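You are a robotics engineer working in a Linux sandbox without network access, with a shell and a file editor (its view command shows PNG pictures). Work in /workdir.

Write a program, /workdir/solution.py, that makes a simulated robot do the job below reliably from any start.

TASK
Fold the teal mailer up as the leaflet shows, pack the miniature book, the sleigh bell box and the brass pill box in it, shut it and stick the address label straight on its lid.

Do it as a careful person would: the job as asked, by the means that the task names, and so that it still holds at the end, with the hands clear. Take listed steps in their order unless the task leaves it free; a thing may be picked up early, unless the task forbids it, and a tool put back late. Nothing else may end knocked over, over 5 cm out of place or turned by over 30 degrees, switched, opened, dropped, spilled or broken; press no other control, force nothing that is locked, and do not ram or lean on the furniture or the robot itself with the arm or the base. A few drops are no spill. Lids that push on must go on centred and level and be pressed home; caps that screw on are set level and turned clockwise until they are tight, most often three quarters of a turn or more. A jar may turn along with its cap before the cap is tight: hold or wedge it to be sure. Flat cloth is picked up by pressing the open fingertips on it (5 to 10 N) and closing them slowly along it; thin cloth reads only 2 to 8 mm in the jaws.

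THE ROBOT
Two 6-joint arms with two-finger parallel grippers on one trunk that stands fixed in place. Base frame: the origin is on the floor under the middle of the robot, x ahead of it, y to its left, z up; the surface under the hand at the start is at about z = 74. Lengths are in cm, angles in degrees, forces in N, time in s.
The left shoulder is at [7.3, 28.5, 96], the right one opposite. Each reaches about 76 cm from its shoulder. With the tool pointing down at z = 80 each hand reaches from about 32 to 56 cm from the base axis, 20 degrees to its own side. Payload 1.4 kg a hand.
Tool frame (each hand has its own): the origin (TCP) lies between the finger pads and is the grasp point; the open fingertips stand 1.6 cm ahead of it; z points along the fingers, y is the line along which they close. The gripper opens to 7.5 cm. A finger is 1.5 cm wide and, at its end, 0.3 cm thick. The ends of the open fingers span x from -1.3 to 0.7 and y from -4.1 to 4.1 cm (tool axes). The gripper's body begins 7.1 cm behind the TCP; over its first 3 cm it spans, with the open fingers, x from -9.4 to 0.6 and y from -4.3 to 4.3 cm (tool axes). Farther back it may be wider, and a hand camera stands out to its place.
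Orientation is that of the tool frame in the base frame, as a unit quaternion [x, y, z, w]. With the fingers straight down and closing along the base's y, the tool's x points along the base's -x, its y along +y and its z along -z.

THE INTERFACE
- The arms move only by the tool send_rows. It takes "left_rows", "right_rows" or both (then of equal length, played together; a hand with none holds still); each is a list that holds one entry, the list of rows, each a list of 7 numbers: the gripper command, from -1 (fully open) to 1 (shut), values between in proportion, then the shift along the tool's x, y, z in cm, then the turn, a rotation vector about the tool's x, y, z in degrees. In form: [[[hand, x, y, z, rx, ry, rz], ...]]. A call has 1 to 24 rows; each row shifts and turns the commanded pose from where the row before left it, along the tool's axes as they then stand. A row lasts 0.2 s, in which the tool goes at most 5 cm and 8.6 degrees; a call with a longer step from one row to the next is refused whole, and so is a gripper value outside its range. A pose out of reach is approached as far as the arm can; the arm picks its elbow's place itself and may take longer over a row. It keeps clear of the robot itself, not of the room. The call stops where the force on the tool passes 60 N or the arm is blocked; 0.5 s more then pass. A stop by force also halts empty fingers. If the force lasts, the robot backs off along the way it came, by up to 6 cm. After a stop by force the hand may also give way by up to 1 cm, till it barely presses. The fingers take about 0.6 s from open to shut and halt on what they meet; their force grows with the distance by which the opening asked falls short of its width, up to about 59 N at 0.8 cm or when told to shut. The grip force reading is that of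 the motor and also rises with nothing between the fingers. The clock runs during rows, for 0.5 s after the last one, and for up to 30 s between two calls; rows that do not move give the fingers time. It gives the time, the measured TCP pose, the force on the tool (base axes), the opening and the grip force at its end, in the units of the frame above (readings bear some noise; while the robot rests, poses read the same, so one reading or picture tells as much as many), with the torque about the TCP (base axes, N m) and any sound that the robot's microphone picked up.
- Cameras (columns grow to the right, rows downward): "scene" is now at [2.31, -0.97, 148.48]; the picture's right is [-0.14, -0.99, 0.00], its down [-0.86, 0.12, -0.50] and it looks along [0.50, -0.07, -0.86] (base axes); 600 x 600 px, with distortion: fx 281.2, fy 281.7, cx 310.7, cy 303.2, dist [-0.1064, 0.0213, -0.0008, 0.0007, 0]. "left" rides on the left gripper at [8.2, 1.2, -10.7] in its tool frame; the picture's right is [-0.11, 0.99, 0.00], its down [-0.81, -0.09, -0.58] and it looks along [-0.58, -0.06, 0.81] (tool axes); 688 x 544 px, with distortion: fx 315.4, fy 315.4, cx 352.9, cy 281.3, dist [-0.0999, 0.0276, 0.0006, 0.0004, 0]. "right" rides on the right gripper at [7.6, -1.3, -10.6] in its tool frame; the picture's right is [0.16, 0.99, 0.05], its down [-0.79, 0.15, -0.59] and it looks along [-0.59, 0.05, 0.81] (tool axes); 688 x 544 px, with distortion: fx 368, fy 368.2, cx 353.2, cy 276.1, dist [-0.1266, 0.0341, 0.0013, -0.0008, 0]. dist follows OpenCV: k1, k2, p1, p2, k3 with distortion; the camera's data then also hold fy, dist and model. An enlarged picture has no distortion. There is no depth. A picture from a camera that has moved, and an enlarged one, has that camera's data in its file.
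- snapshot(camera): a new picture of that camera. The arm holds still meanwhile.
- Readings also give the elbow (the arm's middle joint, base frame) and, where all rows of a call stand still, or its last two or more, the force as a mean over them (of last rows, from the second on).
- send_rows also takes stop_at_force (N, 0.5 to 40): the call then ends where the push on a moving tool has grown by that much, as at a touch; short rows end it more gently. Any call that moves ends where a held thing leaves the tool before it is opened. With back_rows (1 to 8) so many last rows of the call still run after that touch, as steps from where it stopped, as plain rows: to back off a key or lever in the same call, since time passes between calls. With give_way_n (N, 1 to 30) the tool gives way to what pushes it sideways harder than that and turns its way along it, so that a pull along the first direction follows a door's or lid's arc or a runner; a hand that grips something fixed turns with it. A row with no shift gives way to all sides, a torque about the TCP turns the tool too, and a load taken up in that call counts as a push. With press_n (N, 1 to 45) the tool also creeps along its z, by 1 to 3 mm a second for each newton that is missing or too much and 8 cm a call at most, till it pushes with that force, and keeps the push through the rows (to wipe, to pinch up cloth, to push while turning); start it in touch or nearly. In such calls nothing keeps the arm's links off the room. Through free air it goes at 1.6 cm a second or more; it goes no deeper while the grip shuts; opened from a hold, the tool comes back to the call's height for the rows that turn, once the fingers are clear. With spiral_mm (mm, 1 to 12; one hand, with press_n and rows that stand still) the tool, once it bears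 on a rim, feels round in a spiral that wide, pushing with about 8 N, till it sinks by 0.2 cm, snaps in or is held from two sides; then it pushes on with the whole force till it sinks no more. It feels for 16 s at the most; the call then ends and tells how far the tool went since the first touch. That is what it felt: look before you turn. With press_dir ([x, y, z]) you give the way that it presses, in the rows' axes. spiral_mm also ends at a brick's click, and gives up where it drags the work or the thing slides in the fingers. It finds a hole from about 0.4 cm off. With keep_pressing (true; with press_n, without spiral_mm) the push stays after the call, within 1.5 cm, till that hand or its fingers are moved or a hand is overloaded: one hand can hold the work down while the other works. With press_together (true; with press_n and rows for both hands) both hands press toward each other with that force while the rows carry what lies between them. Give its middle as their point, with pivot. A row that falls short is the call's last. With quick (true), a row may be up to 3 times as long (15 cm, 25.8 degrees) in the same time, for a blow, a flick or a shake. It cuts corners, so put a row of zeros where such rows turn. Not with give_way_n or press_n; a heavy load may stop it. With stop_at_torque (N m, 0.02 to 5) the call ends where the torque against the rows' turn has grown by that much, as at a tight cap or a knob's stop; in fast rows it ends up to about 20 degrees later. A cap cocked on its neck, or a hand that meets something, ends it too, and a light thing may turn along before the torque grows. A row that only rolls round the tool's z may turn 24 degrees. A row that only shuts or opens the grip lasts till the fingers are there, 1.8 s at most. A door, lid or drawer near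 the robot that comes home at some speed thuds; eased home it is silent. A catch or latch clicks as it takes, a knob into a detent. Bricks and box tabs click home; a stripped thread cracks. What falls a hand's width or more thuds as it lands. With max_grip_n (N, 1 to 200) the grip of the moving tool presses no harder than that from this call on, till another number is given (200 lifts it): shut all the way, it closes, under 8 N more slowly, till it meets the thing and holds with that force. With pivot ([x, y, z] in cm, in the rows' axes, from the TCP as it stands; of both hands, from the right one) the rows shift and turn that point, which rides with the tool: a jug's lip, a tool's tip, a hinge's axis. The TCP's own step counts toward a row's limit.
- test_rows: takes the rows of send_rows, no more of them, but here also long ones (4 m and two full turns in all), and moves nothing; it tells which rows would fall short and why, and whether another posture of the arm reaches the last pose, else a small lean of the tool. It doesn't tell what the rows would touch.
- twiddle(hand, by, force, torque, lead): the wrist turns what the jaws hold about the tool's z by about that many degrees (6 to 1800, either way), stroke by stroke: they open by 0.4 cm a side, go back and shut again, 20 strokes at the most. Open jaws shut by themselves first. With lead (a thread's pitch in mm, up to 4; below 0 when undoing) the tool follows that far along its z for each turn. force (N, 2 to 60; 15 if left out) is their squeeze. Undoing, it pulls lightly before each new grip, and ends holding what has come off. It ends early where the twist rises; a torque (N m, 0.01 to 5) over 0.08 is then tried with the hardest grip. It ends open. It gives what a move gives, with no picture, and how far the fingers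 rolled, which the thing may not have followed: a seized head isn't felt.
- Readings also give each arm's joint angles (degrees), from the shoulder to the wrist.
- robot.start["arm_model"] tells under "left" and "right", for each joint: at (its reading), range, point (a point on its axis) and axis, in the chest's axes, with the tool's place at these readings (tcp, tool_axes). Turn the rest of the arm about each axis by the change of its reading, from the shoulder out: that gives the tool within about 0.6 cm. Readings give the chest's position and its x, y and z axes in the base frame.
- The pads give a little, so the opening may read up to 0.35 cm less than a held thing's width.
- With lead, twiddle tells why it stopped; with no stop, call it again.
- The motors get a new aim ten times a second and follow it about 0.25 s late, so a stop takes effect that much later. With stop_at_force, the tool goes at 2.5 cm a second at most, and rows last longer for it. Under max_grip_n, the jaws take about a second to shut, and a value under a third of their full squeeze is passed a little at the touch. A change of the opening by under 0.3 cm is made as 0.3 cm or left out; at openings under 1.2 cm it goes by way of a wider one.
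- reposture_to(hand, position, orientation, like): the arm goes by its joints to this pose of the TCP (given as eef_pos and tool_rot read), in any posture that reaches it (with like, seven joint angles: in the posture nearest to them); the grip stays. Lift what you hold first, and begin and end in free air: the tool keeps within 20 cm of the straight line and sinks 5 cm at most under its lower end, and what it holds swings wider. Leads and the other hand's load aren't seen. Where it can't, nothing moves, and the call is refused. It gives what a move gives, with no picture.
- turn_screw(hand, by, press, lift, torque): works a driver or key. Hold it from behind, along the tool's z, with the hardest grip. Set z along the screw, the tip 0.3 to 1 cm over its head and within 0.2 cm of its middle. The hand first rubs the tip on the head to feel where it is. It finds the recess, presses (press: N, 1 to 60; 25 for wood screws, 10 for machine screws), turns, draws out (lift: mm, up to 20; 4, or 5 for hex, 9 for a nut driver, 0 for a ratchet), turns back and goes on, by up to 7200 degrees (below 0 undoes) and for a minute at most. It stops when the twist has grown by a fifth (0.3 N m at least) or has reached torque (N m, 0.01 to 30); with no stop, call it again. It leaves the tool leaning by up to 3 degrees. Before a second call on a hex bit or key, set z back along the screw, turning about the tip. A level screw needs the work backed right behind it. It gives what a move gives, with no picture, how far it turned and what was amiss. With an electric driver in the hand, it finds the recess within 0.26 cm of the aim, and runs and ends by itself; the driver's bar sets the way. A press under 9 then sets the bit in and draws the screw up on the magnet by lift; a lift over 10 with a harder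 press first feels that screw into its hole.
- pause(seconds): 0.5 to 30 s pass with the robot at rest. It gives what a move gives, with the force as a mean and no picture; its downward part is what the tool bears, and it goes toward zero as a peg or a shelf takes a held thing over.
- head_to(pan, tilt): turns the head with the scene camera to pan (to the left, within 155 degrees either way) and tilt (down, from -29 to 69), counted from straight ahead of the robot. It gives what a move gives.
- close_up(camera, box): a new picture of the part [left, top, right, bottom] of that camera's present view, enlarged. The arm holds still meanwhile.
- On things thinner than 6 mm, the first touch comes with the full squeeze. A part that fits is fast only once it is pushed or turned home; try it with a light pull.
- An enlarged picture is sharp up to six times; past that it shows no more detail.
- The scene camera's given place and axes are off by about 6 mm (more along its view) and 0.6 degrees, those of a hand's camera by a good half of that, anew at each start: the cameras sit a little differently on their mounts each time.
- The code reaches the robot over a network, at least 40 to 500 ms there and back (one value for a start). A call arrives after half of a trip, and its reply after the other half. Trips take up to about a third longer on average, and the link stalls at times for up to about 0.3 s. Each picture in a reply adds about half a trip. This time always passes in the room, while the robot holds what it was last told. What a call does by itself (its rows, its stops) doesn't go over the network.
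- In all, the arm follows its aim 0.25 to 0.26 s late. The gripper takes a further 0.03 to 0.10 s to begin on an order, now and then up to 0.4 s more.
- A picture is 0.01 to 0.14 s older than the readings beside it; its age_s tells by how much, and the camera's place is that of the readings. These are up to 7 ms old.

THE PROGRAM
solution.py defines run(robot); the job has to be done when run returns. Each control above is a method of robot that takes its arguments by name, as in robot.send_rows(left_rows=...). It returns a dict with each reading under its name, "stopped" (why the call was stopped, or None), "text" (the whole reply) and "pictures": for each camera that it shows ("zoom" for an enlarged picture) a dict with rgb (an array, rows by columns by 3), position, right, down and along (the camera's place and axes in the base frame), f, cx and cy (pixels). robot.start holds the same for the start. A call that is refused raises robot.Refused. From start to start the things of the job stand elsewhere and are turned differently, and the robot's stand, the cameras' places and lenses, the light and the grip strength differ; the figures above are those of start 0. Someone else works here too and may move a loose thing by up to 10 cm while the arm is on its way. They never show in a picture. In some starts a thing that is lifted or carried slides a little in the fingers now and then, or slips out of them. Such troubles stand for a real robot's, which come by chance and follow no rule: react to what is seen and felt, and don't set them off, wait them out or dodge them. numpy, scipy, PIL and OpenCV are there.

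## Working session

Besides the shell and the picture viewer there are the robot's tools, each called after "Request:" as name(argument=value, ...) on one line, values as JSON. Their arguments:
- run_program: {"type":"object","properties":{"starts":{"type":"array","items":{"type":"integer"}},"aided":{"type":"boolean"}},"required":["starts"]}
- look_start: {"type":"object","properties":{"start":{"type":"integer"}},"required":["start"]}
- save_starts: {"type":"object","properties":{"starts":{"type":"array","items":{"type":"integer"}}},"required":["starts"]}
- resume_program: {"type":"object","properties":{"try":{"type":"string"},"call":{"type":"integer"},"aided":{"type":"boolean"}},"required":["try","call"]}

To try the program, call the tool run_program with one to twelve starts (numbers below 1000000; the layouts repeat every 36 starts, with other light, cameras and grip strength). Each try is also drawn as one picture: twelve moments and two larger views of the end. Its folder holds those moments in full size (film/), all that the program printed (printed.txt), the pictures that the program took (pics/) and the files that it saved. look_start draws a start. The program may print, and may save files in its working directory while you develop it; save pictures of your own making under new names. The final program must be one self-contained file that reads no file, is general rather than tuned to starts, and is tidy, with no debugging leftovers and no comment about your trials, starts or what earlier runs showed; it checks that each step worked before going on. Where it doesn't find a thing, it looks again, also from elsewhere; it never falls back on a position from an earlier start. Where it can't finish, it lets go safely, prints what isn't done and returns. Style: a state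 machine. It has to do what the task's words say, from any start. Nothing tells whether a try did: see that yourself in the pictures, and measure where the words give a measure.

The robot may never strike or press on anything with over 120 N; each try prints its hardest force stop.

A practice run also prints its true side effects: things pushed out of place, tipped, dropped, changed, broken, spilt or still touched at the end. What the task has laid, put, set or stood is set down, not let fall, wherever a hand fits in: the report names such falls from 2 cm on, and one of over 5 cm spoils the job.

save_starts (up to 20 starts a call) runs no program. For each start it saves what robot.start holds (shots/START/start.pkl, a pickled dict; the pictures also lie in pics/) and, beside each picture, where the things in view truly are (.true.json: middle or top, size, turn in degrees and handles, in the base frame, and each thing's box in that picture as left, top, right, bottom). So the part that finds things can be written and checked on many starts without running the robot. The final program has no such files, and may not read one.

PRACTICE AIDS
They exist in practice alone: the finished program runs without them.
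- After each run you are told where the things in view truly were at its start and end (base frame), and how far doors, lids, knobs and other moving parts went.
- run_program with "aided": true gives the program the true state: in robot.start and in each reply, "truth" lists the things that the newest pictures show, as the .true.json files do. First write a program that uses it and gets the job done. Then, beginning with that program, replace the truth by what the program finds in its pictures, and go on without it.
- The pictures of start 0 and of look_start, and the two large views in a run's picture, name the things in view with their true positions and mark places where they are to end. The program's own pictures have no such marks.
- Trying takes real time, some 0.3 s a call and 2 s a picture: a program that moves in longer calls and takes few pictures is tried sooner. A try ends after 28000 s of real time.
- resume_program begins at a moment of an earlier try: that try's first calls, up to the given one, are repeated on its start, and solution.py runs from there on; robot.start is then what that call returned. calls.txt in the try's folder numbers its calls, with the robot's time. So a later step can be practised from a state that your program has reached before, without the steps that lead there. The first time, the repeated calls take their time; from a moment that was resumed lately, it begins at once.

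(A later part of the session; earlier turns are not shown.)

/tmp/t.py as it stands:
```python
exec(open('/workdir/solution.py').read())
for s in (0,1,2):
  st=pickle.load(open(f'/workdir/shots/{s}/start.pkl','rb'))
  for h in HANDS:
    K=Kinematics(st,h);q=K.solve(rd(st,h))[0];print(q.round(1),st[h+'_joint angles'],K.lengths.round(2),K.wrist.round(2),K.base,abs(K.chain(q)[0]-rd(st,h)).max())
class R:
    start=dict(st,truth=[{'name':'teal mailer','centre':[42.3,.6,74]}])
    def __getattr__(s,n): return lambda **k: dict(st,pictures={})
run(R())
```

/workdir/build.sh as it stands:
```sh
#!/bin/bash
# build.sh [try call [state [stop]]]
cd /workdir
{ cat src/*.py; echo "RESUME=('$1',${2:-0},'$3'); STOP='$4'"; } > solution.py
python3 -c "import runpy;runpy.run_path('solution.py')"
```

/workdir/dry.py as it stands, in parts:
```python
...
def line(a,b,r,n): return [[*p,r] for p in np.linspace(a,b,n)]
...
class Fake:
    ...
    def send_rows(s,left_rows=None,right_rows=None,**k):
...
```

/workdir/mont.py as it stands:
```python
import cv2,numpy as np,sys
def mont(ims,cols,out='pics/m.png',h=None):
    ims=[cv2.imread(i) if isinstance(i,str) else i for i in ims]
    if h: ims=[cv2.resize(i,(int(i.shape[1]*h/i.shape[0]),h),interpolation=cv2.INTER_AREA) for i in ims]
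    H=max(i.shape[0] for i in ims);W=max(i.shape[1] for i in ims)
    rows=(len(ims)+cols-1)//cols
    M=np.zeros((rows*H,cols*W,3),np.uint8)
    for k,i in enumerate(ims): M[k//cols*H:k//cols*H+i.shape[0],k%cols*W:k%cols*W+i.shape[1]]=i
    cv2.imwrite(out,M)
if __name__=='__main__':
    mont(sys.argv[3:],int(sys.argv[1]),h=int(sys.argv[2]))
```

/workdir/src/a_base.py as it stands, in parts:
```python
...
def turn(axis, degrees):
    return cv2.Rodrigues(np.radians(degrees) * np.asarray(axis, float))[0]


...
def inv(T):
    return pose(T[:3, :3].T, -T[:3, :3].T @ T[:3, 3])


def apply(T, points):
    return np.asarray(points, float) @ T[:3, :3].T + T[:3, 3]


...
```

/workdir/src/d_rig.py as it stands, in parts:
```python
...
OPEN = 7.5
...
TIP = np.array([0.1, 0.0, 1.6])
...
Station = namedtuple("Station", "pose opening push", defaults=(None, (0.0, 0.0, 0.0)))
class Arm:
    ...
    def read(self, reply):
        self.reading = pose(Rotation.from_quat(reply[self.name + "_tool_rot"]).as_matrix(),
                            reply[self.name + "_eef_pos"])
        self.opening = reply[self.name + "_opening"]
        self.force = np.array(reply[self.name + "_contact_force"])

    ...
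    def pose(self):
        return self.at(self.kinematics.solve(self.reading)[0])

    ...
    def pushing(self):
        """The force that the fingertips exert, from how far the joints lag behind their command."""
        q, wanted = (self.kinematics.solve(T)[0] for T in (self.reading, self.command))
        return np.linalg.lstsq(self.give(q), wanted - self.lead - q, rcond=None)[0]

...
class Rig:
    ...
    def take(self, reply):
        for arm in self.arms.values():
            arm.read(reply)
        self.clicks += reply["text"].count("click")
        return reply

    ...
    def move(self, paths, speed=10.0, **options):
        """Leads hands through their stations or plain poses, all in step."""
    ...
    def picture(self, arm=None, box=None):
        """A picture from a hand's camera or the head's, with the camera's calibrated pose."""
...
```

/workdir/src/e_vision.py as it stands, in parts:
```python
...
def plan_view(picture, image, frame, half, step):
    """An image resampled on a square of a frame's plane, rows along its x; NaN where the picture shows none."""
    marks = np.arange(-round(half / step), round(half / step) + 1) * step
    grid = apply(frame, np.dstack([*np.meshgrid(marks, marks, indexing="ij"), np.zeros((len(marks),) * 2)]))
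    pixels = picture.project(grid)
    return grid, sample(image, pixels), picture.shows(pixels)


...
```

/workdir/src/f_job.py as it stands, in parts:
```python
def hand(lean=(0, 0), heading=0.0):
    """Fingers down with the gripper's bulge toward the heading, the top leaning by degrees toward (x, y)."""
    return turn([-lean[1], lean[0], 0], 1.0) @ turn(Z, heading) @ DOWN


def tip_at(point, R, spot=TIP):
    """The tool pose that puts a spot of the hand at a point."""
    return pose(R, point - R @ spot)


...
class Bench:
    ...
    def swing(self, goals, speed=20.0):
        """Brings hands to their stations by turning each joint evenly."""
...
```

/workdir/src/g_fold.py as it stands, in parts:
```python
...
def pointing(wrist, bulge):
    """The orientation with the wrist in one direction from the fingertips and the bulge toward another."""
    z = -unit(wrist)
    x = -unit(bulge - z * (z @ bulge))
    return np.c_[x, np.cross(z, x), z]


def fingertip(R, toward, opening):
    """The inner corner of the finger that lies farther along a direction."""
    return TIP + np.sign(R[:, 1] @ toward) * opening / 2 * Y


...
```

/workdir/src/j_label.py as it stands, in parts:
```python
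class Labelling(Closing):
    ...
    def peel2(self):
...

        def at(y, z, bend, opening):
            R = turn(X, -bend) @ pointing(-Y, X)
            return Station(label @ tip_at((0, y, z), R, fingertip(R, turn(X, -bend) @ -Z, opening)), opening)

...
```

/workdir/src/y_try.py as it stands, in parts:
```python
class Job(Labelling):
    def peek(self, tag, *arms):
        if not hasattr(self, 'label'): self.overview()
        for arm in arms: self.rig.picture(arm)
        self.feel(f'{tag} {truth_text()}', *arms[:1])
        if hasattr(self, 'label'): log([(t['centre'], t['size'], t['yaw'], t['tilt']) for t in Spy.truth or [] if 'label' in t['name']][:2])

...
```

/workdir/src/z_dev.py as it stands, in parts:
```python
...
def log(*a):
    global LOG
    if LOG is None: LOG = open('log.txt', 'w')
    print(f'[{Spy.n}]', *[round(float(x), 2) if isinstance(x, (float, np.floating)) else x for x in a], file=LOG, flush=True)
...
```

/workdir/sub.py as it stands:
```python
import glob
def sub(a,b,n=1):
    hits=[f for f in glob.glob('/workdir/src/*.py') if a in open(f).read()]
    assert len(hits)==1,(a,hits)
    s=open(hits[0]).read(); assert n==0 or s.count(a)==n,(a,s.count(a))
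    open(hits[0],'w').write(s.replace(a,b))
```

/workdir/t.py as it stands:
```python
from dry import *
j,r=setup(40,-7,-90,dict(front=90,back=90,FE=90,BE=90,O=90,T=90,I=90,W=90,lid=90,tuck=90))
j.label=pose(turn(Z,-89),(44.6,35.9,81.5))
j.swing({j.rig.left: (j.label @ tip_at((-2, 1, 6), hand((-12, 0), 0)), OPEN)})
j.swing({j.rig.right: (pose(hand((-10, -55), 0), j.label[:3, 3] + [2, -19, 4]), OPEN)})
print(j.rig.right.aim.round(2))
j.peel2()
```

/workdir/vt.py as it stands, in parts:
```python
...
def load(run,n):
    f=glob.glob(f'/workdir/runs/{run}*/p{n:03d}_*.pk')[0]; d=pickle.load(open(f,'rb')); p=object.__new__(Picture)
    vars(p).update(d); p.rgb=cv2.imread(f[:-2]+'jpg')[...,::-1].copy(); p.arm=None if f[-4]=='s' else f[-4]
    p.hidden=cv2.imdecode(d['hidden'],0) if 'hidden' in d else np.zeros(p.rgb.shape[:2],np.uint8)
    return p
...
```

```bash
cd /workdir && ./lg 30 200; ls runs/045_start15/*.jpg | cut -c18- | tr '\n' ' '
```

```text
11:09:59
runs/045_start15
[468] STATE peel2 cpu 0.37
[473] before lid=91 tuck=88 | [-42.88   2.44   7.11] [ 1.3 -3.4  1.8] 2.99 [-0.4 47.1]
[473] [([44.6, 35.9, 81.9], [10.0, 9.2, 0.0], -89.0, 0), ([48.3, 35.9, 78.0], [12.0, 11.8, 7.5], -89.0, 0)]
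[477] pinched lid=91 | [-42.8    1.66   7.56] [ 0.8 -1.   0.6] 0.03 [-0.4 47.3]
[477] [([44.6, 35.9, 82.6], [10.0, 9.2, 0.0], -89.0, 0), ([48.3, 35.9, 78.0], [12.0, 11.8, 7.5], -89.0, 0)]
[480] pulled lid=91 | [-42.92   1.2    7.55] [ 1.6 -7.   1.9] 0.03 [-0.5 47.4]
[480] [([44.2, 35.9, 82.6], [10.0, 9.2, 0.0], -89.0, 0), ([47.9, 35.9, 78.0], [12.0, 11.8, 7.5], -89.0, 0)]
[483] pulled lid=91 | [-42.87   0.42   7.42] [ 1.5 -9.   2.2] 0.03 [-0.5 47. ]
[483] [([43.6, 35.8, 82.6], [10.0, 9.2, 0.0], -90.0, 0), ([47.3, 35.8, 78.0], [12.0, 11.8, 7.5], -90.0, 0)]
[486] pulled lid=91 | [-42.88  -0.68   7.27] [-0.2 -6.7 -1.5] 0.03 [-0.4 46.9]
[486] [([42.7, 35.8, 82.6], [10.0, 9.2, 0.0], -90.0, 0), ([46.4, 35.8, 78.0], [12.0, 11.8, 7.5], -90.0, 0)]
[489] free lid=91 | [-42.76  -0.68   7.91] [ 1.5 -3.9  6.5] 0.03 [ 0.1 43.2]
[489] [([42.2, 35.8, 82.8], [10.0, 9.2, 0.0], -90.0, 0), ([45.9, 35.7, 78.0], [12.0, 11.8, 7.5], -90.0, 0)]
[490] END next
p472_l.jpg p473_r.jpg p474_r.jpg p476_l.jpg p477_r.jpg p479_l.jpg p480_r.jpg p482_l.jpg p483_r.jpg p485_l.jpg p486_r.jpg p488_l.jpg p489_r.jpg 
```

```bash
cd /workdir && python3 mont.py 3 400 runs/045_start15/p{474_r,486_r,488_l}.jpg
```

```text
(no output)
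```

View /workdir/pics/m.png

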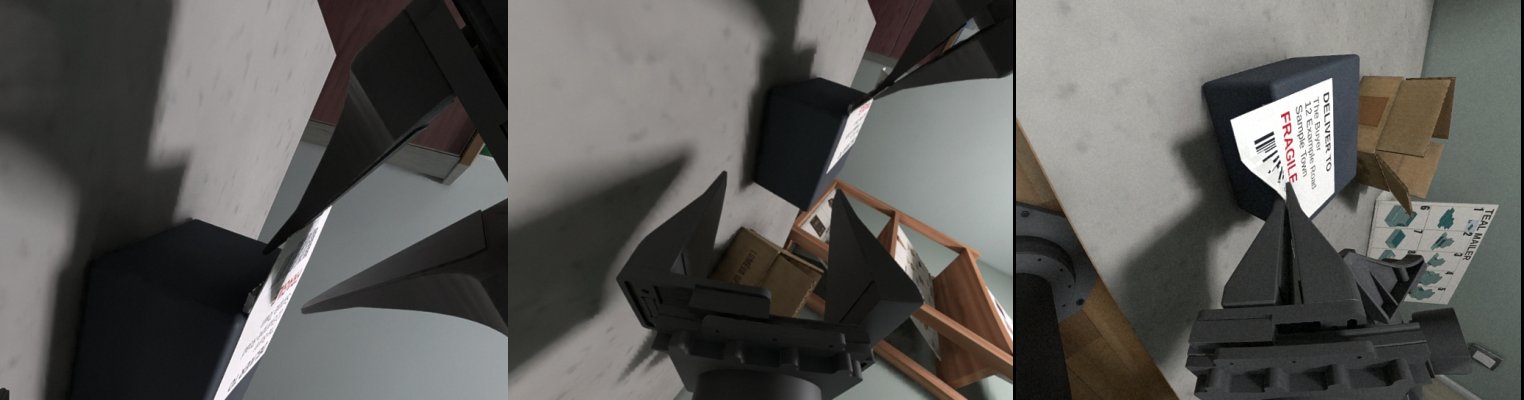

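```bash
cd /workdir && python3 - <<'E'
import cv2,numpy as np
from mont import mont
a=cv2.imread('runs/045_start15/p474_r.jpg');print(a.shape)
g=lambda i:(255*(i/255.)**.5).astype(np.uint8)
b=cv2.imread('runs/045_start15/p472_l.jpg')
mont([g(cv2.resize(a[260:520,250:510],None,fx=2.5,fy=2.5,interpolation=cv2.INTER_CUBIC)),g(cv2.resize(b[60:320,230:490],None,fx=2.5,fy=2.5,interpolation=cv2.INTER_CUBIC))],2)
E
```

```text
(541, 688, 3)
```

View /workdir/pics/m.png

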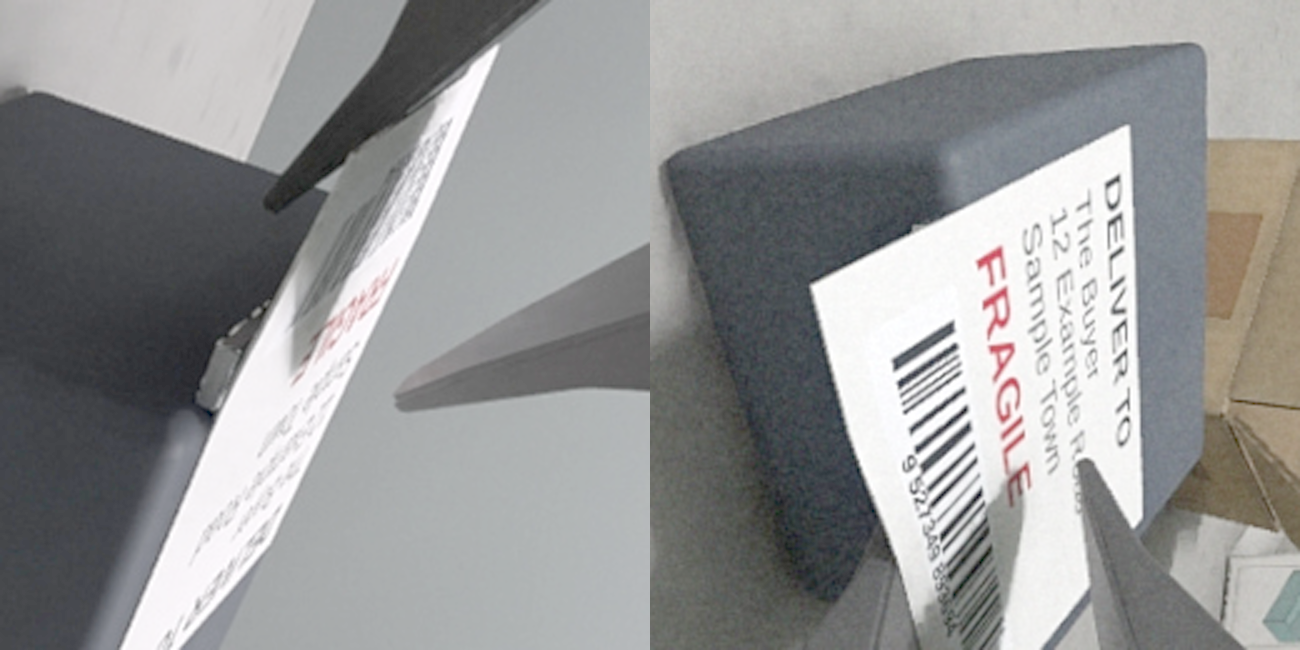

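```bash
cd /workdir && python3 - <<'E'
s=open('src/j_label.py').read()
s=s[:s.index('        def at(y, z, bend')]+'''        def at(x, y, z, bend, opening, push=(0, 0, 0)):
            R = turn(X, -bend) @ pointing(-Y, X)
            return Station(label @ tip_at((x, y, z), R, fingertip(R, turn(X, -bend) @ -Z, opening)), opening, label[:3, :3] @ push)

        self.swing({right: (pose(hand((-5, -62), 0), label[:3, 3] + [1, -20, 1]), OPEN)})
        for x in (-4, 0):
            self.swing({arm: at(x, -6, 3, 55, 4.0)})
            self.rig.move({arm: [at(x, -5, -1.8, 55, 4.0), at(x, -3.2, -1.8, 50, 4.0), at(x, -2.4, -0.4, 50, 4.0)]}, 4)
            self.rig.move({arm: [at(x, -2.4, -0.3, 50, 0.0)] * 5}, 2, max_grip_n=200)
            self.peek('pinched', arm, right)
            p = apply(inv(label) @ arm.pose(), TIP)
            for push in ((0, 0, 4), (0, 0, 9), (0, 5, 3), (4, 0, 4)):
                self.rig.move({arm: [at(*p, 50, 0.0, push)] * 12}, 2)
                self.peek(push, arm, right)
                if np.linalg.norm(apply(inv(label) @ arm.pose(), TIP) - p) > 2.5 and np.linalg.norm(arm.pushing()) < 2.5:
                    self.rig.move({arm: [at(x, 0, 8, 50, 0.0)]}, 2)
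                    self.peek('free', arm, right)
                    return "next"
            self.rig.move({arm: [at(*p, 50, 0.0), *[at(*p, 50, 4.0)] * 3, at(x, -6, -0.3, 55, 4.0)]}, 2)
            self.peek('let go', arm, right)
        return "next"
'''
open('src/j_label.py','w').write(s)
E
./build.sh 010_start15 68 peel_label next; python3 t.py
```

```text
[[-0.99 -0.08  0.15 46.6 ]
 [ 0.08  0.57  0.81 16.9 ]
 [-0.15  0.81 -0.56 85.5 ]
 [ 0.    0.    0.    1.  ]]
```

Request:
resume_program(try="010_start15", call=68, aided=true)

```text
start 15: the program ran to its end; ended at 178 s after 48 calls; force stops 0; side effects: none; picture: runs/046_start15/film.png
truly, at the start (base frame, cm): teal mailer middle [42.3, 0.6, 74.4], turned -102.0 degrees; miniature book middle [30.2, -32.8, 75.7], turned 15.0 degrees; teal mailer inside top [42.7, 0.6, 74.5], turned -102.0 degrees; sleigh bell box middle [31.5, -45.4, 75.8], turned -6.0 degrees; brass pill box middle [34.5, -39.5, 75.7], turned -63.0 degrees; address label middle [44.6, 35.9, 81.7], turned -89.0 degrees; order tray middle [32.0, -39.6, 74.9], turned -169.0 degrees; teal mailer right inner wall middle [38.1, -18.8, 74.4], turned to 0.0 degrees (shut 90.0, open 0.0); label feeder middle [48.3, 35.9, 78.0], turned -89.0 degrees; teal mailer right wall top middle [38.8, -15.5, 74.4], turned to 0.0 degrees (shut 90.0, open 0.0); teal mailer right front ear middle [31.0, -9.3, 74.4], turned to -0.0 degrees (shut 90.0, open 0.0); teal mailer right outer wall middle [39.6, -12.1, 74.4], turned to -0.0 degrees (shut 90.0, open 0.0); teal mailer left inner wall middle [46.5, 20.1, 74.4], turned to 0.0 degrees (shut 90.0, open 0.0); teal mailer right back ear middle [48.5, -13.1, 74.4], turned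 to 0.0 degrees (shut 90.0, open 0.0); teal mailer left front ear middle [36.2, 14.4, 74.4], turned to -0.0 degrees (shut 90.0, open 0.0); mailing carton left flap middle [62.1, 33.3, 83.6], turned to 7.0 degrees (shut -90.0, open 60.0)
truly, at the end (base frame, cm): teal mailer middle [42.3, 0.6, 74.4], turned -102.0 degrees; teal mailer inside top [42.7, 0.6, 74.5], turned -102.0 degrees; sleigh bell box middle [31.5, -45.4, 75.8], turned -6.0 degrees; brass pill box middle [34.5, -39.5, 75.7], turned -63.0 degrees; address label middle [44.6, 35.9, 81.7], turned -90.0 degrees; teal mailer left wall top middle [45.8, 16.8, 74.4], turned to 0.0 degrees (shut 90.0, open 0.0); teal mailer left outer wall middle [45.1, 13.4, 74.4], turned to -0.0 degrees (shut 90.0, open 0.0); teal mailer left inner wall middle [46.5, 20.1, 74.4], turned to 0.0 degrees (shut 90.0, open 0.0); label feeder middle [48.3, 36.0, 78.0], turned -90.0 degrees; teal mailer left front ear middle [36.2, 14.4, 74.4], turned to -0.0 degrees (shut 90.0, open 0.0); teal mailer left back ear middle [53.6, 10.6, 74.4], turned to 0.0 degrees (shut 90.0, open 0.0); mailing carton front flap middle [62.3, 22.5, 84.0], turned to 6.0 degrees (shut -90.0, open 60.0); teal mailer front wall middle [33.5, 2.6, 74.4], turned to 0.0 degrees (shut 90.0, open 0.0); teal mailer back wall middle [51.2, -1.3, 74.4], turned to -0.0 degrees (shut 90.0, open 0.0); teal mailer left lid wing middle [62.3, 7.6, 74.4], turned to 0.0 degrees (shut 90.0, open 0.0); mailing carton left flap middle [62.1, 33.3, 83.6], turned to 7.0 degrees (shut -90.0, open 60.0)
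truly, parts that move: teal mailer right inner wall turns from 90 (shut) to 0 (open) degrees: 0 at the start, 0 to 0 on the way, 0 at the end; teal mailer right wall top turns from 90 (shut) to 0 (open) degrees: 0 at the start, 0 to 0 on the way, 0 at the end; teal mailer right front ear turns from 90 (shut) to 0 (open) degrees: -0 at the start, -0 to -0 on the way, -0 at the end; teal mailer right outer wall turns from 90 (shut) to 0 (open) degrees: -0 at the start, -0 to -0 on the way, -0 at the end; teal mailer left inner wall turns from 90 (shut) to 0 (open) degrees: 0 at the start, 0 to 0 on the way, 0 at the end; teal mailer right back ear turns from 90 (shut) to 0 (open) degrees: 0 at the start, 0 to 0 on the way, 0 at the end; teal mailer left front ear turns from 90 (shut) to 0 (open) degrees: -0 at the start, -0 to -0 on the way, -0 at the end; mailing carton left flap turns from -90 (shut) to 60 (open) degrees: 7 at the start, 7 to 7 on the way, 7 at the end
```

```bash
cd /workdir && ./lg 40 200 | sed 's/\[10.0, 9.2, 0.0\], //; s/\[12.0, 11.8, 7.5\], //'; ls runs/046_start15/*.jpg | cut -c18- | tr '\n' ' '
```

```text
11:14:26
runs/046_start15
[68] STATE peel_label cpu 0.48
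[69] label [43.8  35.8  82.15] -90.0 0.6
[72] label [43.79 36.07 82.15] -89.0 0.44
[74] STATE peel2 cpu 1.05
[80] pinched  @42.3,0.6,-102 | [-38.49  -8.16   7.85] [-2.2  4.3 -5.3] 0.02 [-8.9 36.7]
[80] [([44.9, 35.9, 82.9], -90.0, 0), ([48.3, 35.9, 78.0], -90.0, 0)]
[83] (0, 0, 4)  @42.3,0.6,-102 | [-38.55  -8.05   8.04] [0.1 0.7 2.8] 0.02 [-8.7 36.2]
[83] [([44.9, 35.9, 82.9], -90.0, 0), ([48.3, 35.9, 78.0], -90.0, 0)]
[86] (0, 0, 9)  @42.3,0.6,-102 | [-38.58  -7.96   8.21] [-0.6  1.5  6.8] 0.02 [-8.6 36.4]
[86] [([44.9, 35.9, 82.9], -90.0, 0), ([48.3, 36.0, 78.0], -90.0, 0)]
[89] (0, 5, 3)  @42.3,0.6,-102 | [-38.41  -7.86   8.13] [-1.5  5.6  1.9] 0.02 [-8.2 36.3]
[89] [([44.9, 35.9, 82.9], -90.0, 0), ([48.3, 36.0, 78.0], -90.0, 0)]
[92] (4, 0, 4)  @42.3,0.6,-102 | [-38.23  -7.93   8.04] [2.6 2.7 2.1] 0.02 [-7.8 36.1]
[92] [([44.9, 35.9, 82.9], -90.0, 0), ([48.3, 36.0, 78.0], -90.0, 0)]
[95] let go  @42.3,0.6,-102 | [-38.   -10.46   8.45] [-0.9  1.7 -2.3] 4.0 [-7.5 32.1]
[95] [([44.6, 35.9, 81.7], -90.0, 0), ([48.3, 36.0, 78.0], -90.0, 0)]
[100] pinched  @42.3,0.6,-102 | [-34.48  -7.56   8.13] [ -6.5  12.9 -13.8] 0.03 [-9.2 36.5]
[100] [([44.6, 36.0, 82.9], -90.0, 0), ([48.3, 36.0, 78.0], -90.0, 0)]
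[103] (0, 0, 4)  @42.3,0.6,-102 | [-34.48  -7.48   8.37] [-0.6  2.7  1.4] 0.03 [-8.8 35.9]
[103] [([44.6, 36.0, 82.9], -90.0, 0), ([48.3, 36.0, 78.0], -90.0, 0)]
[106] (0, 0, 9)  @42.3,0.6,-102 | [-34.56  -7.39   8.54] [-1.2  3.4  5.6] 0.03 [-8.7 36. ]
[106] [([44.6, 36.0, 82.9], -90.0, 0), ([48.3, 36.0, 78.0], -90.0, 0)]
[109] (0, 5, 3)  @42.3,0.6,-102 | [-34.43  -7.34   8.44] [-2.1  7.1  0.9] 0.03 [-8.3 36. ]
[109] [([44.6, 36.0, 82.9], -90.0, 0), ([48.3, 36.0, 78.0], -90.0, 0)]
[112] (4, 0, 4)  @42.3,0.6,-102 | [-34.19  -7.36   8.34] [2.2 3.6 1.3] 0.03 [-7.8 35.9]
[112] [([44.6, 36.0, 82.9], -90.0, 0), ([48.3, 36.0, 78.0], -90.0, 0)]
[115] let go  @42.3,0.6,-102 | [-34.07  -9.39   8.64] [-1.6  2.8 -3.4] 3.96 [-7.4 32.2]
[115] [([44.6, 35.9, 81.7], -90.0, 0), ([48.3, 36.0, 78.0], -90.0, 0)]
[116] END next
p069_s.jpg p072_l.jpg p079_l.jpg p080_r.jpg p082_l.jpg p083_r.jpg p085_l.jpg p086_r.jpg p088_l.jpg p089_r.jpg p091_l.jpg p092_r.jpg p094_l.jpg p095_r.jpg p099_l.jpg p100_r.jpg p102_l.jpg p103_r.jpg p105_l.jpg p106_r.jpg p108_l.jpg p109_r.jpg p111_l.jpg p112_r.jpg p114_l.jpg p115_r.jpg 
```

```bash
cd /workdir && python3 - <<'E'
import cv2,numpy as np
from mont import mont
d='runs/046_start15/'
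ims=[cv2.resize(cv2.imread(d+f'p{n:03d}_l.jpg')[100:400,220:520],None,fx=1.5,fy=1.5,interpolation=cv2.INTER_CUBIC) for n in (85,94,105)]
ims+=[cv2.rotate(cv2.resize(cv2.imread(d+f'p{n:03d}_r.jpg')[40:190,400:550],None,fx=3,fy=3,interpolation=cv2.INTER_CUBIC),cv2.ROTATE_90_COUNTERCLOCKWISE) for n in (86,95,106)]
mont(ims,3)
E
```

```text
(no output)
```

View /workdir/pics/m.png

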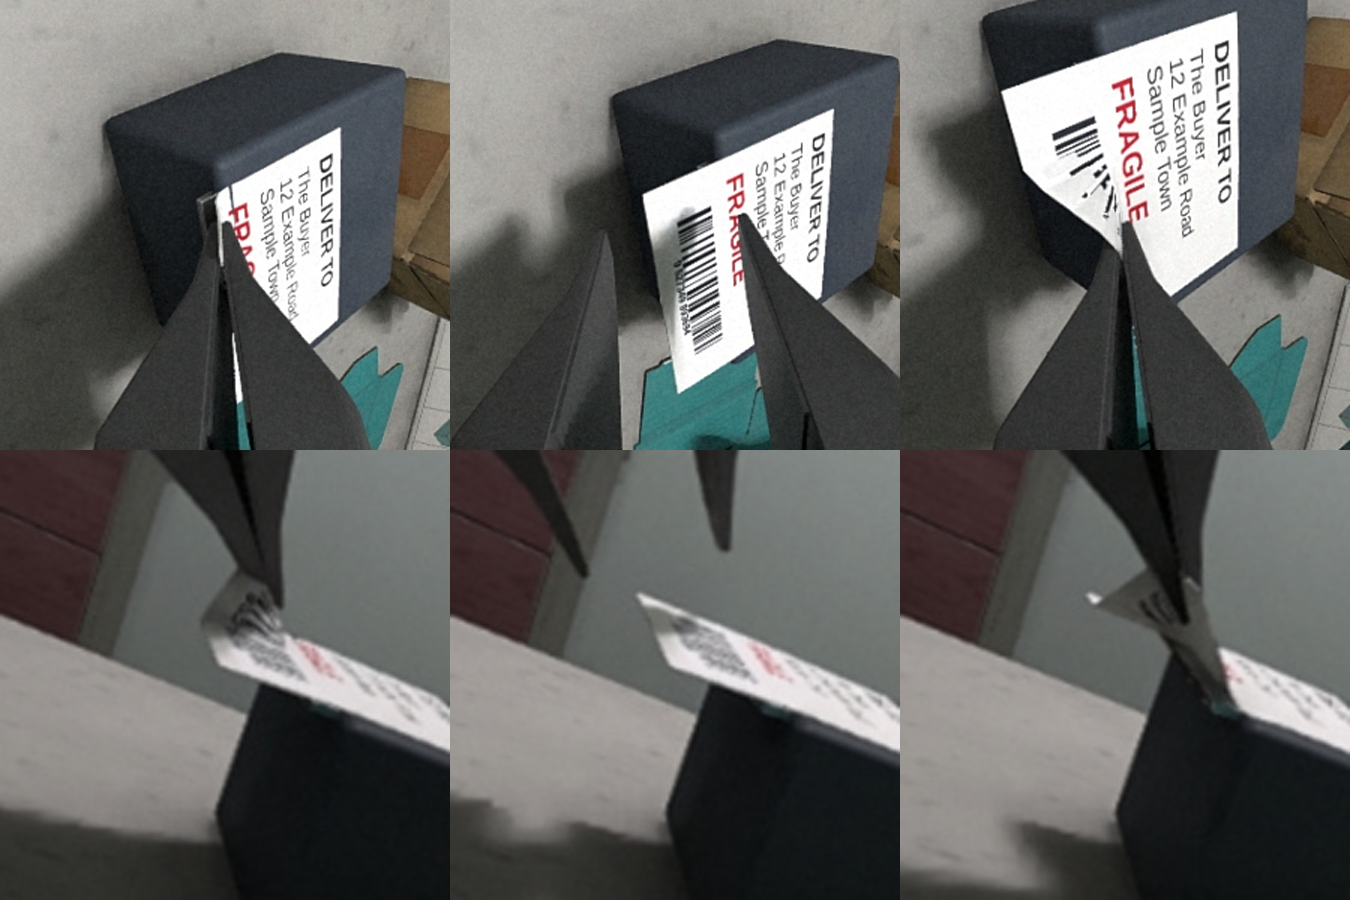

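```bash
cd /workdir && python3 - <<'E'
s=open('src/j_label.py').read()
s=s[:s.index('        self.swing({right: (pose(hand((-5, -62)')]+'''        Rr = hand((-25, -45), 100)
        def pin(z, f=0): return Station(tip_at(apply(label, (4.6, 5.6, z)), Rr), 0.0, -f * Z)
        self.swing({right: pin(4)})
        self.rig.move({right: [pin(0.2), pin(0, 18)]}, 4)
        x = 0
        self.swing({arm: at(x, -6, 3, 50, 4.0)})
        self.rig.move({arm: [at(x, -5, -1.8, 50, 4.0), at(x, -3.2, -1.8, 45, 4.0), at(x, -2.4, 0.3, 45, 4.0)]}, 4)
        self.rig.move({arm: [at(x, -2.3, 0.7, 45, 0.0)] * 5}, 2, max_grip_n=200)
        self.peek('pinched', arm)
        p = apply(inv(label) @ arm.pose(), TIP)
        for push in ((0, -6, 0), (0, -11, 0), (0, -16, 0), (0, -5, 14), (0, -5, 20), (0, -5, 27)):
            self.rig.move({arm: [at(*p, 45, 0.0, push)] * 12}, 2)
            self.peek(push, arm)
            log(arm.force, right.force)
            if np.linalg.norm(apply(inv(label) @ arm.pose(), TIP) - p) > 2.5 and np.linalg.norm(arm.pushing()) < 3.5:
                break
        self.rig.picture(right)
        return "next"
'''
s=s.replace('pointing(-Y, X)','pointing(turn(Z, -10) @ -Y, X)')
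open('src/j_label.py','w').write(s)
E
./build.sh 046_start15 74 peel2 next; python3 t.py 2>&1 | head -20
```

```text
[[-0.99 -0.08  0.15 46.6 ]
 [ 0.08  0.57  0.81 16.9 ]
 [-0.15  0.81 -0.56 85.5 ]
 [ 0.    0.    0.    1.  ]]
peel2:1394 hh=0.4(cmd fing/carr) joint=6.0(cmd r[ 56  81  28   4  -4 -43])
Traceback (most recent call last):
  File "/workdir/t.py", line 7, in <module>
    j.peel2()
    ~~~~~~~^^
  File "solution.py", line 1395, in peel2
    self.rig.move({right: [pin(0.2), pin(0, 18)]}, 4)
    ~~~~~~~~~~~~~^^^^^^^^^^^^^^^^^^^^^^^^^^^^^^^^^^^^
  File "solution.py", line 372, in move
    return self.follow({arm: track[1:] for arm, track in tracks.items()}, options)
           ~~~~~~~~~~~^^^^^^^^^^^^^^^^^^^^^^^^^^^^^^^^^^^^^^^^^^^^^^^^^^^^^^^^^^^^
  File "solution.py", line 379, in follow
    raise Trouble(f"the {arm.name} hand cannot reach along its path (joints {worst[0].round()})")
S.Trouble: the right hand cannot reach along its path (joints [ 55.  85.  14.  29.  -4. -42.])
```

```bash
cd /workdir && python3 - <<'E'
from sub import sub
sub("Rr = hand((-25, -45), 100)","Rr = hand((-28, -58), 25)")
sub("        self.swing({right: pin(4)})\n","        self.swing({arm: at(0, -6, 3, 50, 4.0)})\n        self.swing({right: pin(6)})\n")
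sub("pin(0, 18)","pin(0, 13)")
sub("(4.6, 5.6, z)","(5.4, 3.0, z)")
sub("-Y, X)","-Y, -X)")
E
./build.sh 046_start15 74 peel2 next; python3 t.py 2>&1 | head -20
```

```text
[[-0.99 -0.08  0.15 46.6 ]
 [ 0.08  0.57  0.81 16.9 ]
 [-0.15  0.81 -0.56 85.5 ]
 [ 0.    0.    0.    1.  ]]
peel2:1395 joint=7.6(cmd r[ 51  76  30  11 -12  33])
Traceback (most recent call last):
  File "/workdir/t.py", line 7, in <module>
    j.peel2()
    ~~~~~~~^^
  File "solution.py", line 1409, in peel2
    self.rig.picture(right)
    ~~~~~~~~~~~~~~~~^^^^^^^
  File "solution.py", line 1460, in _picture
    p = _pic(self, arm, box); tag = f'p{Spy.n:03d}_{arm.name[0] if arm else "s"}'
  File "solution.py", line 414, in picture
    picture = Picture(self.robot.snapshot(camera=name)["pictures"][name])
                      ^^^^^^^^^^^^^^^^^^^
AttributeError: 'Fake' object has no attribute 'snapshot'
```

Request:
resume_program(try="046_start15", call=74, aided=true)

```text
start 15: the program ran to its end; ended at 157 s after 21 calls; force stops 0; side effects: order label feed is still touched; order label is still touched; picture: runs/047_start15/film.png
truly, at the start (base frame, cm): teal mailer middle [42.3, 0.6, 74.4], turned -102.0 degrees; miniature book middle [30.2, -32.8, 75.7], turned 15.0 degrees; teal mailer inside top [42.7, 0.6, 74.5], turned -102.0 degrees; sleigh bell box middle [31.5, -45.4, 75.8], turned -6.0 degrees; brass pill box middle [34.5, -39.5, 75.7], turned -63.0 degrees; address label middle [44.6, 35.9, 81.7], turned -89.0 degrees; order tray middle [32.0, -39.6, 74.9], turned -169.0 degrees; teal mailer right inner wall middle [38.1, -18.8, 74.4], turned to 0.0 degrees (shut 90.0, open 0.0); label feeder middle [48.3, 35.9, 78.0], turned -89.0 degrees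; teal mailer right wall top middle [38.8, -15.5, 74.4], turned to 0.0 degrees (shut 90.0, open 0.0); teal mailer right front ear middle [31.0, -9.3, 74.4], turned to -0.0 degrees (shut 90.0, open 0.0); teal mailer right outer wall middle [39.6, -12.1, 74.4], turned to -0.0 degrees (shut 90.0, open 0.0); teal mailer left inner wall middle [46.5, 20.1, 74.4], turned to 0.0 degrees (shut 90.0, open 0.0); teal mailer right back ear middle [48.5, -13.1, 74.4], turned to 0.0 degrees (shut 90.0, open 0.0); teal mailer left front ear middle [36.2, 14.4, 74.4], turned to -0.0 degrees (shut 90.0, open 0.0); mailing carton left flap middle [62.1, 33.3, 83.6], turned to 7.0 degrees (shut -90.0, open 60.0)
truly, at the end (base frame, cm): teal mailer middle [42.3, 0.6, 74.4], turned -102.0 degrees; miniature book middle [30.2, -32.8, 75.7], turned 15.0 degrees; sleigh bell box middle [31.5, -45.4, 75.8], turned -6.0 degrees; brass pill box middle [34.5, -39.5, 75.7], turned -63.0 degrees; address label middle [45.4, 35.9, 83.3], turned -90.0 degrees; label feeder middle [48.4, 36.0, 78.3], turned -90.0 degrees; teal mailer left inner wall middle [46.5, 20.1, 74.4], turned to 0.0 degrees (shut 90.0, open 0.0); mailing carton left flap middle [62.1, 33.3, 83.6], turned to 7.0 degrees (shut -90.0, open 60.0); teal mailer left wall top middle [45.8, 16.8, 74.4], turned to 0.0 degrees (shut 90.0, open 0.0); mailing carton front flap middle [62.3, 22.5, 84.0], turned to 6.0 degrees (shut -90.0, open 60.0); teal mailer left outer wall middle [45.1, 13.4, 74.4], turned to -0.0 degrees (shut 90.0, open 0.0); mailing carton middle [67.5, 26.6, 77.3], turned -52.0 degrees; teal mailer left front ear middle [36.2, 14.4, 74.4], turned to -0.0 degrees (shut 90.0, open 0.0); mailing carton back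 flap middle [72.5, 30.5, 84.0], turned to 4.0 degrees (shut -90.0, open 60.0); mailing carton right flap middle [72.7, 19.9, 83.6], turned to 5.0 degrees (shut -90.0, open 60.0); teal mailer left lid wing middle [62.3, 7.6, 74.4], turned to 0.0 degrees (shut 90.0, open 0.0)
truly, parts that move: teal mailer right inner wall turns from 90 (shut) to 0 (open) degrees: 0 at the start, 0 to 0 on the way, 0 at the end; teal mailer right wall top turns from 90 (shut) to 0 (open) degrees: 0 at the start, 0 to 0 on the way, 0 at the end; teal mailer right front ear turns from 90 (shut) to 0 (open) degrees: -0 at the start, -0 to -0 on the way, -0 at the end; teal mailer right outer wall turns from 90 (shut) to 0 (open) degrees: -0 at the start, -0 to -0 on the way, -0 at the end; teal mailer left inner wall turns from 90 (shut) to 0 (open) degrees: 0 at the start, 0 to 0 on the way, 0 at the end; teal mailer right back ear turns from 90 (shut) to 0 (open) degrees: 0 at the start, 0 to 0 on the way, 0 at the end; teal mailer left front ear turns from 90 (shut) to 0 (open) degrees: -0 at the start, -0 to -0 on the way, -0 at the end; mailing carton left flap turns from -90 (shut) to 60 (open) degrees: 7 at the start, 7 to 7 on the way, 7 at the end
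```

```bash
cd /workdir && ./lg 40 200 | sed 's/\[10.0, 9.2, 0.0\], //; s/\[12.0, 11.8, 7.5\], //'; ls runs/047_start15/*.jpg | cut -c18- | tr '\n' ' '
```

```text
11:17:23
runs/047_start15
[74] STATE peel2 cpu 0.41
[81] pinched  @42.3,0.6,-102 | [-34.37  -7.55   8.09] [ 0.3  0.8 -0.1] 0.02 [ 0.8 40.9]
[81] [([45.1, 35.8, 82.8], -90.0, 0), ([48.3, 35.9, 78.0], -90.0, 0)]
[83] (0, -6, 0)  @42.3,0.6,-102 | [-34.37  -7.71   7.94] [ 1.7 -5.5  0. ] 0.02 [ 0.6 41. ]
[83] [([45.0, 35.8, 82.8], -90.0, 0), ([48.3, 35.9, 78.0], -90.0, 0)]
[83] [ 6.6  3.  -0.1] [-2.  -4.7 14.5]
[85] (0, -11, 0)  @42.3,0.6,-102 | [-34.33  -7.89   7.8 ] [ 2.9 -9.8 -0.2] 0.02 [ 0.7 40.8]
[85] [([45.0, 35.8, 82.8], -89.0, 0), ([48.3, 35.9, 78.0], -89.0, 0)]
[85] [10.   1.8  0.9] [-1.9 -3.  14.6]
[87] (0, -16, 0)  @42.3,0.6,-102 | [-34.2   -8.18   7.51] [  4.2 -14.5  -0. ] 0.02 [ 0.8 40.5]
[87] [([45.0, 35.8, 82.8], -89.0, 0), ([48.3, 35.9, 78.0], -89.0, 0)]
[87] [11.5  1.6  2.2] [-2.3 -4.1 14. ]
[89] (0, -5, 14)  @42.3,0.6,-102 | [-34.31  -7.54   8.32] [ 1.2 -3.6 12.3] 0.02 [ 1.  41.6]
[89] [([45.0, 35.9, 82.8], -90.0, 0), ([48.3, 36.0, 78.0], -90.0, 0)]
[89] [ 2.9 -0.9 -4.5] [-3.2 -3.9 15.1]
[91] (0, -5, 20)  @42.3,0.6,-102 | [-34.27  -7.46   8.49] [ 1.2 -3.4 17.8] 0.02 [ 1.1 41.8]
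[91] [([45.0, 35.9, 82.8], -90.0, 0), ([48.3, 36.0, 78.0], -90.0, 0)]
[91] [ 4.  -0.2 -9.5] [-2.4 -3.1 15.2]
[93] (0, -5, 27)  @42.3,0.6,-102 | [-34.35  -7.03   9.22] [ 1.3 -2.9 22.7] 0.02 [ 1.2 42.7]
[93] [([45.3, 35.9, 83.3], -90.0, 3), ([48.4, 36.0, 78.3], -90.0, 3)]
[93] [  3.   -0.5 -22.1] [ 0.8 -0.9 13.9]
[95] END next
p081_l.jpg p083_l.jpg p085_l.jpg p087_l.jpg p089_l.jpg p091_l.jpg p093_l.jpg p094_r.jpg 
```

```bash
cd /workdir && cat > t2.py <<'E'
from vt import *
ims=[]
for run,n in (('044',466),('046',85),('047',93)):
    p=load(run,n); T=pose(turn(Z,-89),(43.73,36.13,82.15))
    g,v,_=plan_view(p,p.rgb,T,11,.045)
    v=(255*(v/255.)**.6).astype(np.uint8)[...,::-1].transpose(1,0,2)[::-1].copy()
    for k in range(-10,11): 
        y=int(244-k/.045); cv2.line(v,(0,y),(25 if k%5 else 90,y),(0,0,255),1)
    ims.append(v)
mont(ims,3)
E
python3 t2.py
```

```text
(no output)
```

View /workdir/pics/m.png

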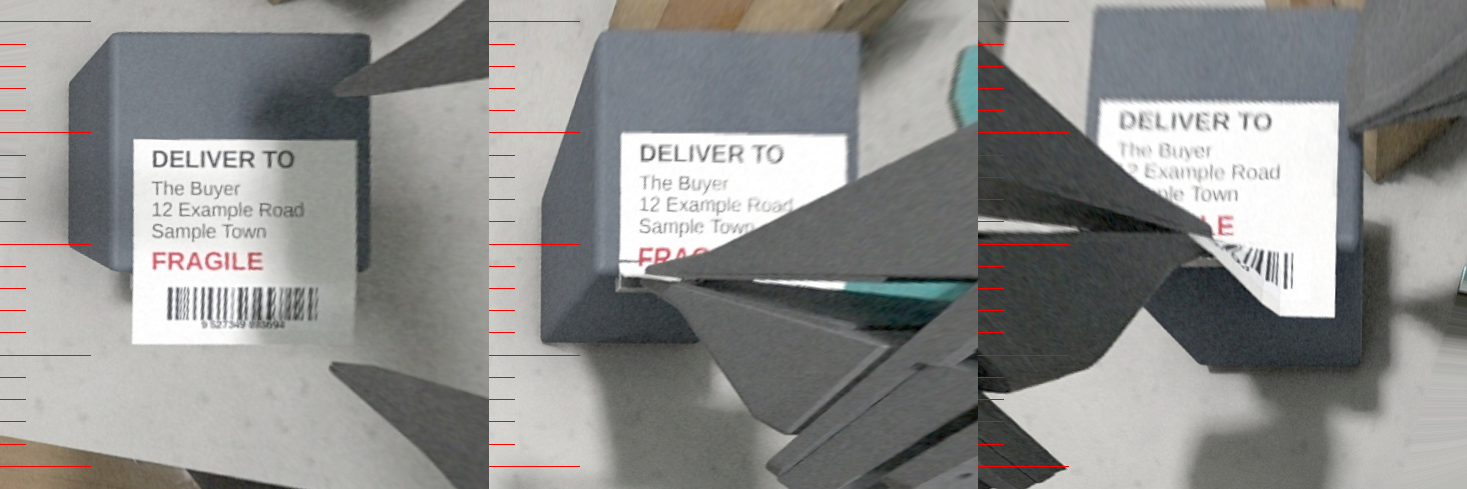

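```bash
cd /workdir && python3 - <<'E'
s=open('src/j_label.py').read()
s=s[:s.index('        def at(x, y, z, bend')]+'''        def at(x, y, z, bend, opening, push=(0, 0, 0), skew=-45):
            R = turn(X, -bend) @ pointing(turn(Z, skew) @ -Y, -X)
            return Station(label @ tip_at((x, y, z), R, fingertip(R, turn(X, -bend) @ -Z, opening)), opening, label[:3, :3] @ push)

        self.swing({right: (pose(hand((-5, -62), 0), label[:3, 3] + [1, -14, 1]), OPEN)})
        b = 8
        self.swing({arm: at(-3, -5, 6, 45, 3.0)})
        self.swing({arm: at(-5, -6.5, 1, 15, 3.0)})
        self.rig.move({arm: [at(-5, -6.5, -1.2, b, 3.0), at(0.8, -2.8, -1.2, b, 3.0)]}, 4)
        self.peek('before', arm, right)
        self.rig.move({arm: [at(0.8, -2.8, 0.1, b, 0.0)] * 5}, 2, max_grip_n=200)
        self.peek('pinched', arm, right)
        p = apply(inv(label) @ arm.pose(), TIP)
        for bend, push, skew in ((b, (0, -4, 0), -45), (b, (0, 0, 5), -45), (b, (0, 0, 10), -45), (b, (0, 0, 2), -52), (b, (0, -10, 2), -45)):
            self.rig.move({arm: [at(*p, bend, 0.0, push, skew)] * 8}, 2)
            self.peek(push, arm)
            if np.linalg.norm(apply(inv(label) @ arm.pose(), TIP) - p) > 1.5 and np.linalg.norm(arm.pushing()) < 2.5:
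                break
        up = arm.command[:3, :3].T @ Z * 8
        self.rig.take(self.rig.robot.send_rows(left_rows=[[[1, *up, 0, 0, 0], [1, 0, 0, 0, 0, 0, 0], [1, *-0.7 * up, 0, 0, 0]]], quick=True))
        self.peek('jerk', arm, right)
        return "next"
'''
open('src/j_label.py','w').write(s)
E
./build.sh 046_start15 74 peel2 next; python3 t.py 2>&1 | grep -v '^ ' | head -20
```

```text
[[-0.99 -0.08  0.15 46.6 ]
peel2:1396 joint=3.4(cmd l[ 46  51 113  23  85   1])
peel2:1398 joint=6.8(l[ 39  51 131 -52  81 -56])
peel2:1402 joint=4.5(cmd l[ 39  52 132 -51  84 -56])
peel2:1402 joint=3.8(cmd l[ 39  51 131 -53  84 -57])
peel2:1402 joint=0.7(cmd l[ 39  50 130 -54  87 -58])
peel2:1402 joint=-0.4(cmd l[ 39  49 127 -43  88 -51])
peel2:1402 joint=-0.3(cmd l[ 39  52 133 -50  88 -56])
peel2:1407 joint=-0.3(cmd l[ 39  33 137 -35  88 -56])
```

```bash
cd /workdir && sed -i 's/-45/-39/g; s/-52)/-33)/; s/b = 8/b = 10/' src/j_label.py && ./build.sh 046_start15 74 peel2 next; python3 t.py 2>&1 | grep -v '^ ' | head -20
```

```text
[[-0.99 -0.08  0.15 46.6 ]
peel2:1396 joint=5.9(cmd l[ 49  46 125  -6  82 -21])
peel2:1402 joint=7.5(cmd l[ 39  49 136 -69  80 -67])
peel2:1402 joint=7.7(cmd l[ 39  52 142 -80  70 -73])
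peel2:1402 joint=5.0(cmd l[ 40  51 138 -63  83 -65])
peel2:1407 joint=5.0(cmd l[ 40  30 142 -46  83 -65])
```

Request:
resume_program(try="046_start15", call=74, aided=true)

```text
start 15: the program ran to its end; ended at 147 s after 23 calls; force stops 0; side effects: order label is still touched; picture: runs/048_start15/film.png
truly, at the start (base frame, cm): teal mailer middle [42.3, 0.6, 74.4], turned -102.0 degrees; miniature book middle [30.2, -32.8, 75.7], turned 15.0 degrees; teal mailer inside top [42.7, 0.6, 74.5], turned -102.0 degrees; sleigh bell box middle [31.5, -45.4, 75.8], turned -6.0 degrees; brass pill box middle [34.5, -39.5, 75.7], turned -63.0 degrees; address label middle [44.6, 35.9, 81.7], turned -89.0 degrees; order tray middle [32.0, -39.6, 74.9], turned -169.0 degrees; teal mailer right inner wall middle [38.1, -18.8, 74.4], turned to 0.0 degrees (shut 90.0, open 0.0); label feeder middle [48.3, 35.9, 78.0], turned -89.0 degrees; teal mailer right wall top middle [38.8, -15.5, 74.4], turned to 0.0 degrees (shut 90.0, open 0.0); teal mailer right front ear middle [31.0, -9.3, 74.4], turned to -0.0 degrees (shut 90.0, open 0.0); teal mailer right outer wall middle [39.6, -12.1, 74.4], turned to -0.0 degrees (shut 90.0, open 0.0); teal mailer left inner wall middle [46.5, 20.1, 74.4], turned to 0.0 degrees (shut 90.0, open 0.0); teal mailer right back ear middle [48.5, -13.1, 74.4], turned to 0.0 degrees (shut 90.0, open 0.0); teal mailer left front ear middle [36.2, 14.4, 74.4], turned to -0.0 degrees (shut 90.0, open 0.0); mailing carton left flap middle [62.1, 33.3, 83.6], turned to 7.0 degrees (shut -90.0, open 60.0)
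truly, at the end (base frame, cm): teal mailer middle [42.3, 0.6, 74.4], turned -102.0 degrees; miniature book middle [30.2, -32.8, 75.7], turned 15.0 degrees; teal mailer inside top [42.7, 0.6, 74.5], turned -102.0 degrees; sleigh bell box middle [31.5, -45.4, 75.8], turned -6.0 degrees; brass pill box middle [34.5, -39.5, 75.7], turned -63.0 degrees; address label middle [41.3, 34.3, 84.4], turned -95.0 degrees; teal mailer left inner wall middle [46.5, 20.1, 74.4], turned to 0.0 degrees (shut 90.0, open 0.0); teal mailer left wall top middle [45.8, 16.8, 74.4], turned to 0.0 degrees (shut 90.0, open 0.0); label feeder middle [43.0, 35.4, 78.0], turned -90.0 degrees; teal mailer left outer wall middle [45.1, 13.4, 74.4], turned to -0.0 degrees (shut 90.0, open 0.0); teal mailer left front ear middle [36.2, 14.4, 74.4], turned to -0.0 degrees (shut 90.0, open 0.0); teal mailer left back ear middle [53.6, 10.6, 74.4], turned to 0.0 degrees (shut 90.0, open 0.0); mailing carton front flap middle [62.3, 22.5, 84.0], turned to 6.0 degrees (shut -90.0, open 60.0); mailing carton left flap middle [62.1, 33.3, 83.6], turned to 7.0 degrees (shut -90.0, open 60.0); teal mailer left lid wing middle [62.3, 7.6, 74.4], turned to 0.0 degrees (shut 90.0, open 0.0); teal mailer front wall middle [33.5, 2.6, 74.4], turned to 0.0 degrees (shut 90.0, open 0.0)
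truly, parts that move: teal mailer right inner wall turns from 90 (shut) to 0 (open) degrees: 0 at the start, 0 to 0 on the way, 0 at the end; teal mailer right wall top turns from 90 (shut) to 0 (open) degrees: 0 at the start, 0 to 0 on the way, 0 at the end; teal mailer right front ear turns from 90 (shut) to 0 (open) degrees: -0 at the start, -0 to -0 on the way, -0 at the end; teal mailer right outer wall turns from 90 (shut) to 0 (open) degrees: -0 at the start, -0 to -0 on the way, -0 at the end; teal mailer left inner wall turns from 90 (shut) to 0 (open) degrees: 0 at the start, 0 to 0 on the way, 0 at the end; teal mailer right back ear turns from 90 (shut) to 0 (open) degrees: 0 at the start, 0 to 0 on the way, 0 at the end; teal mailer left front ear turns from 90 (shut) to 0 (open) degrees: -0 at the start, -0 to -0 on the way, -0 at the end; mailing carton left flap turns from -90 (shut) to 60 (open) degrees: 7 at the start, 7 to 7 on the way, 7 at the end
```

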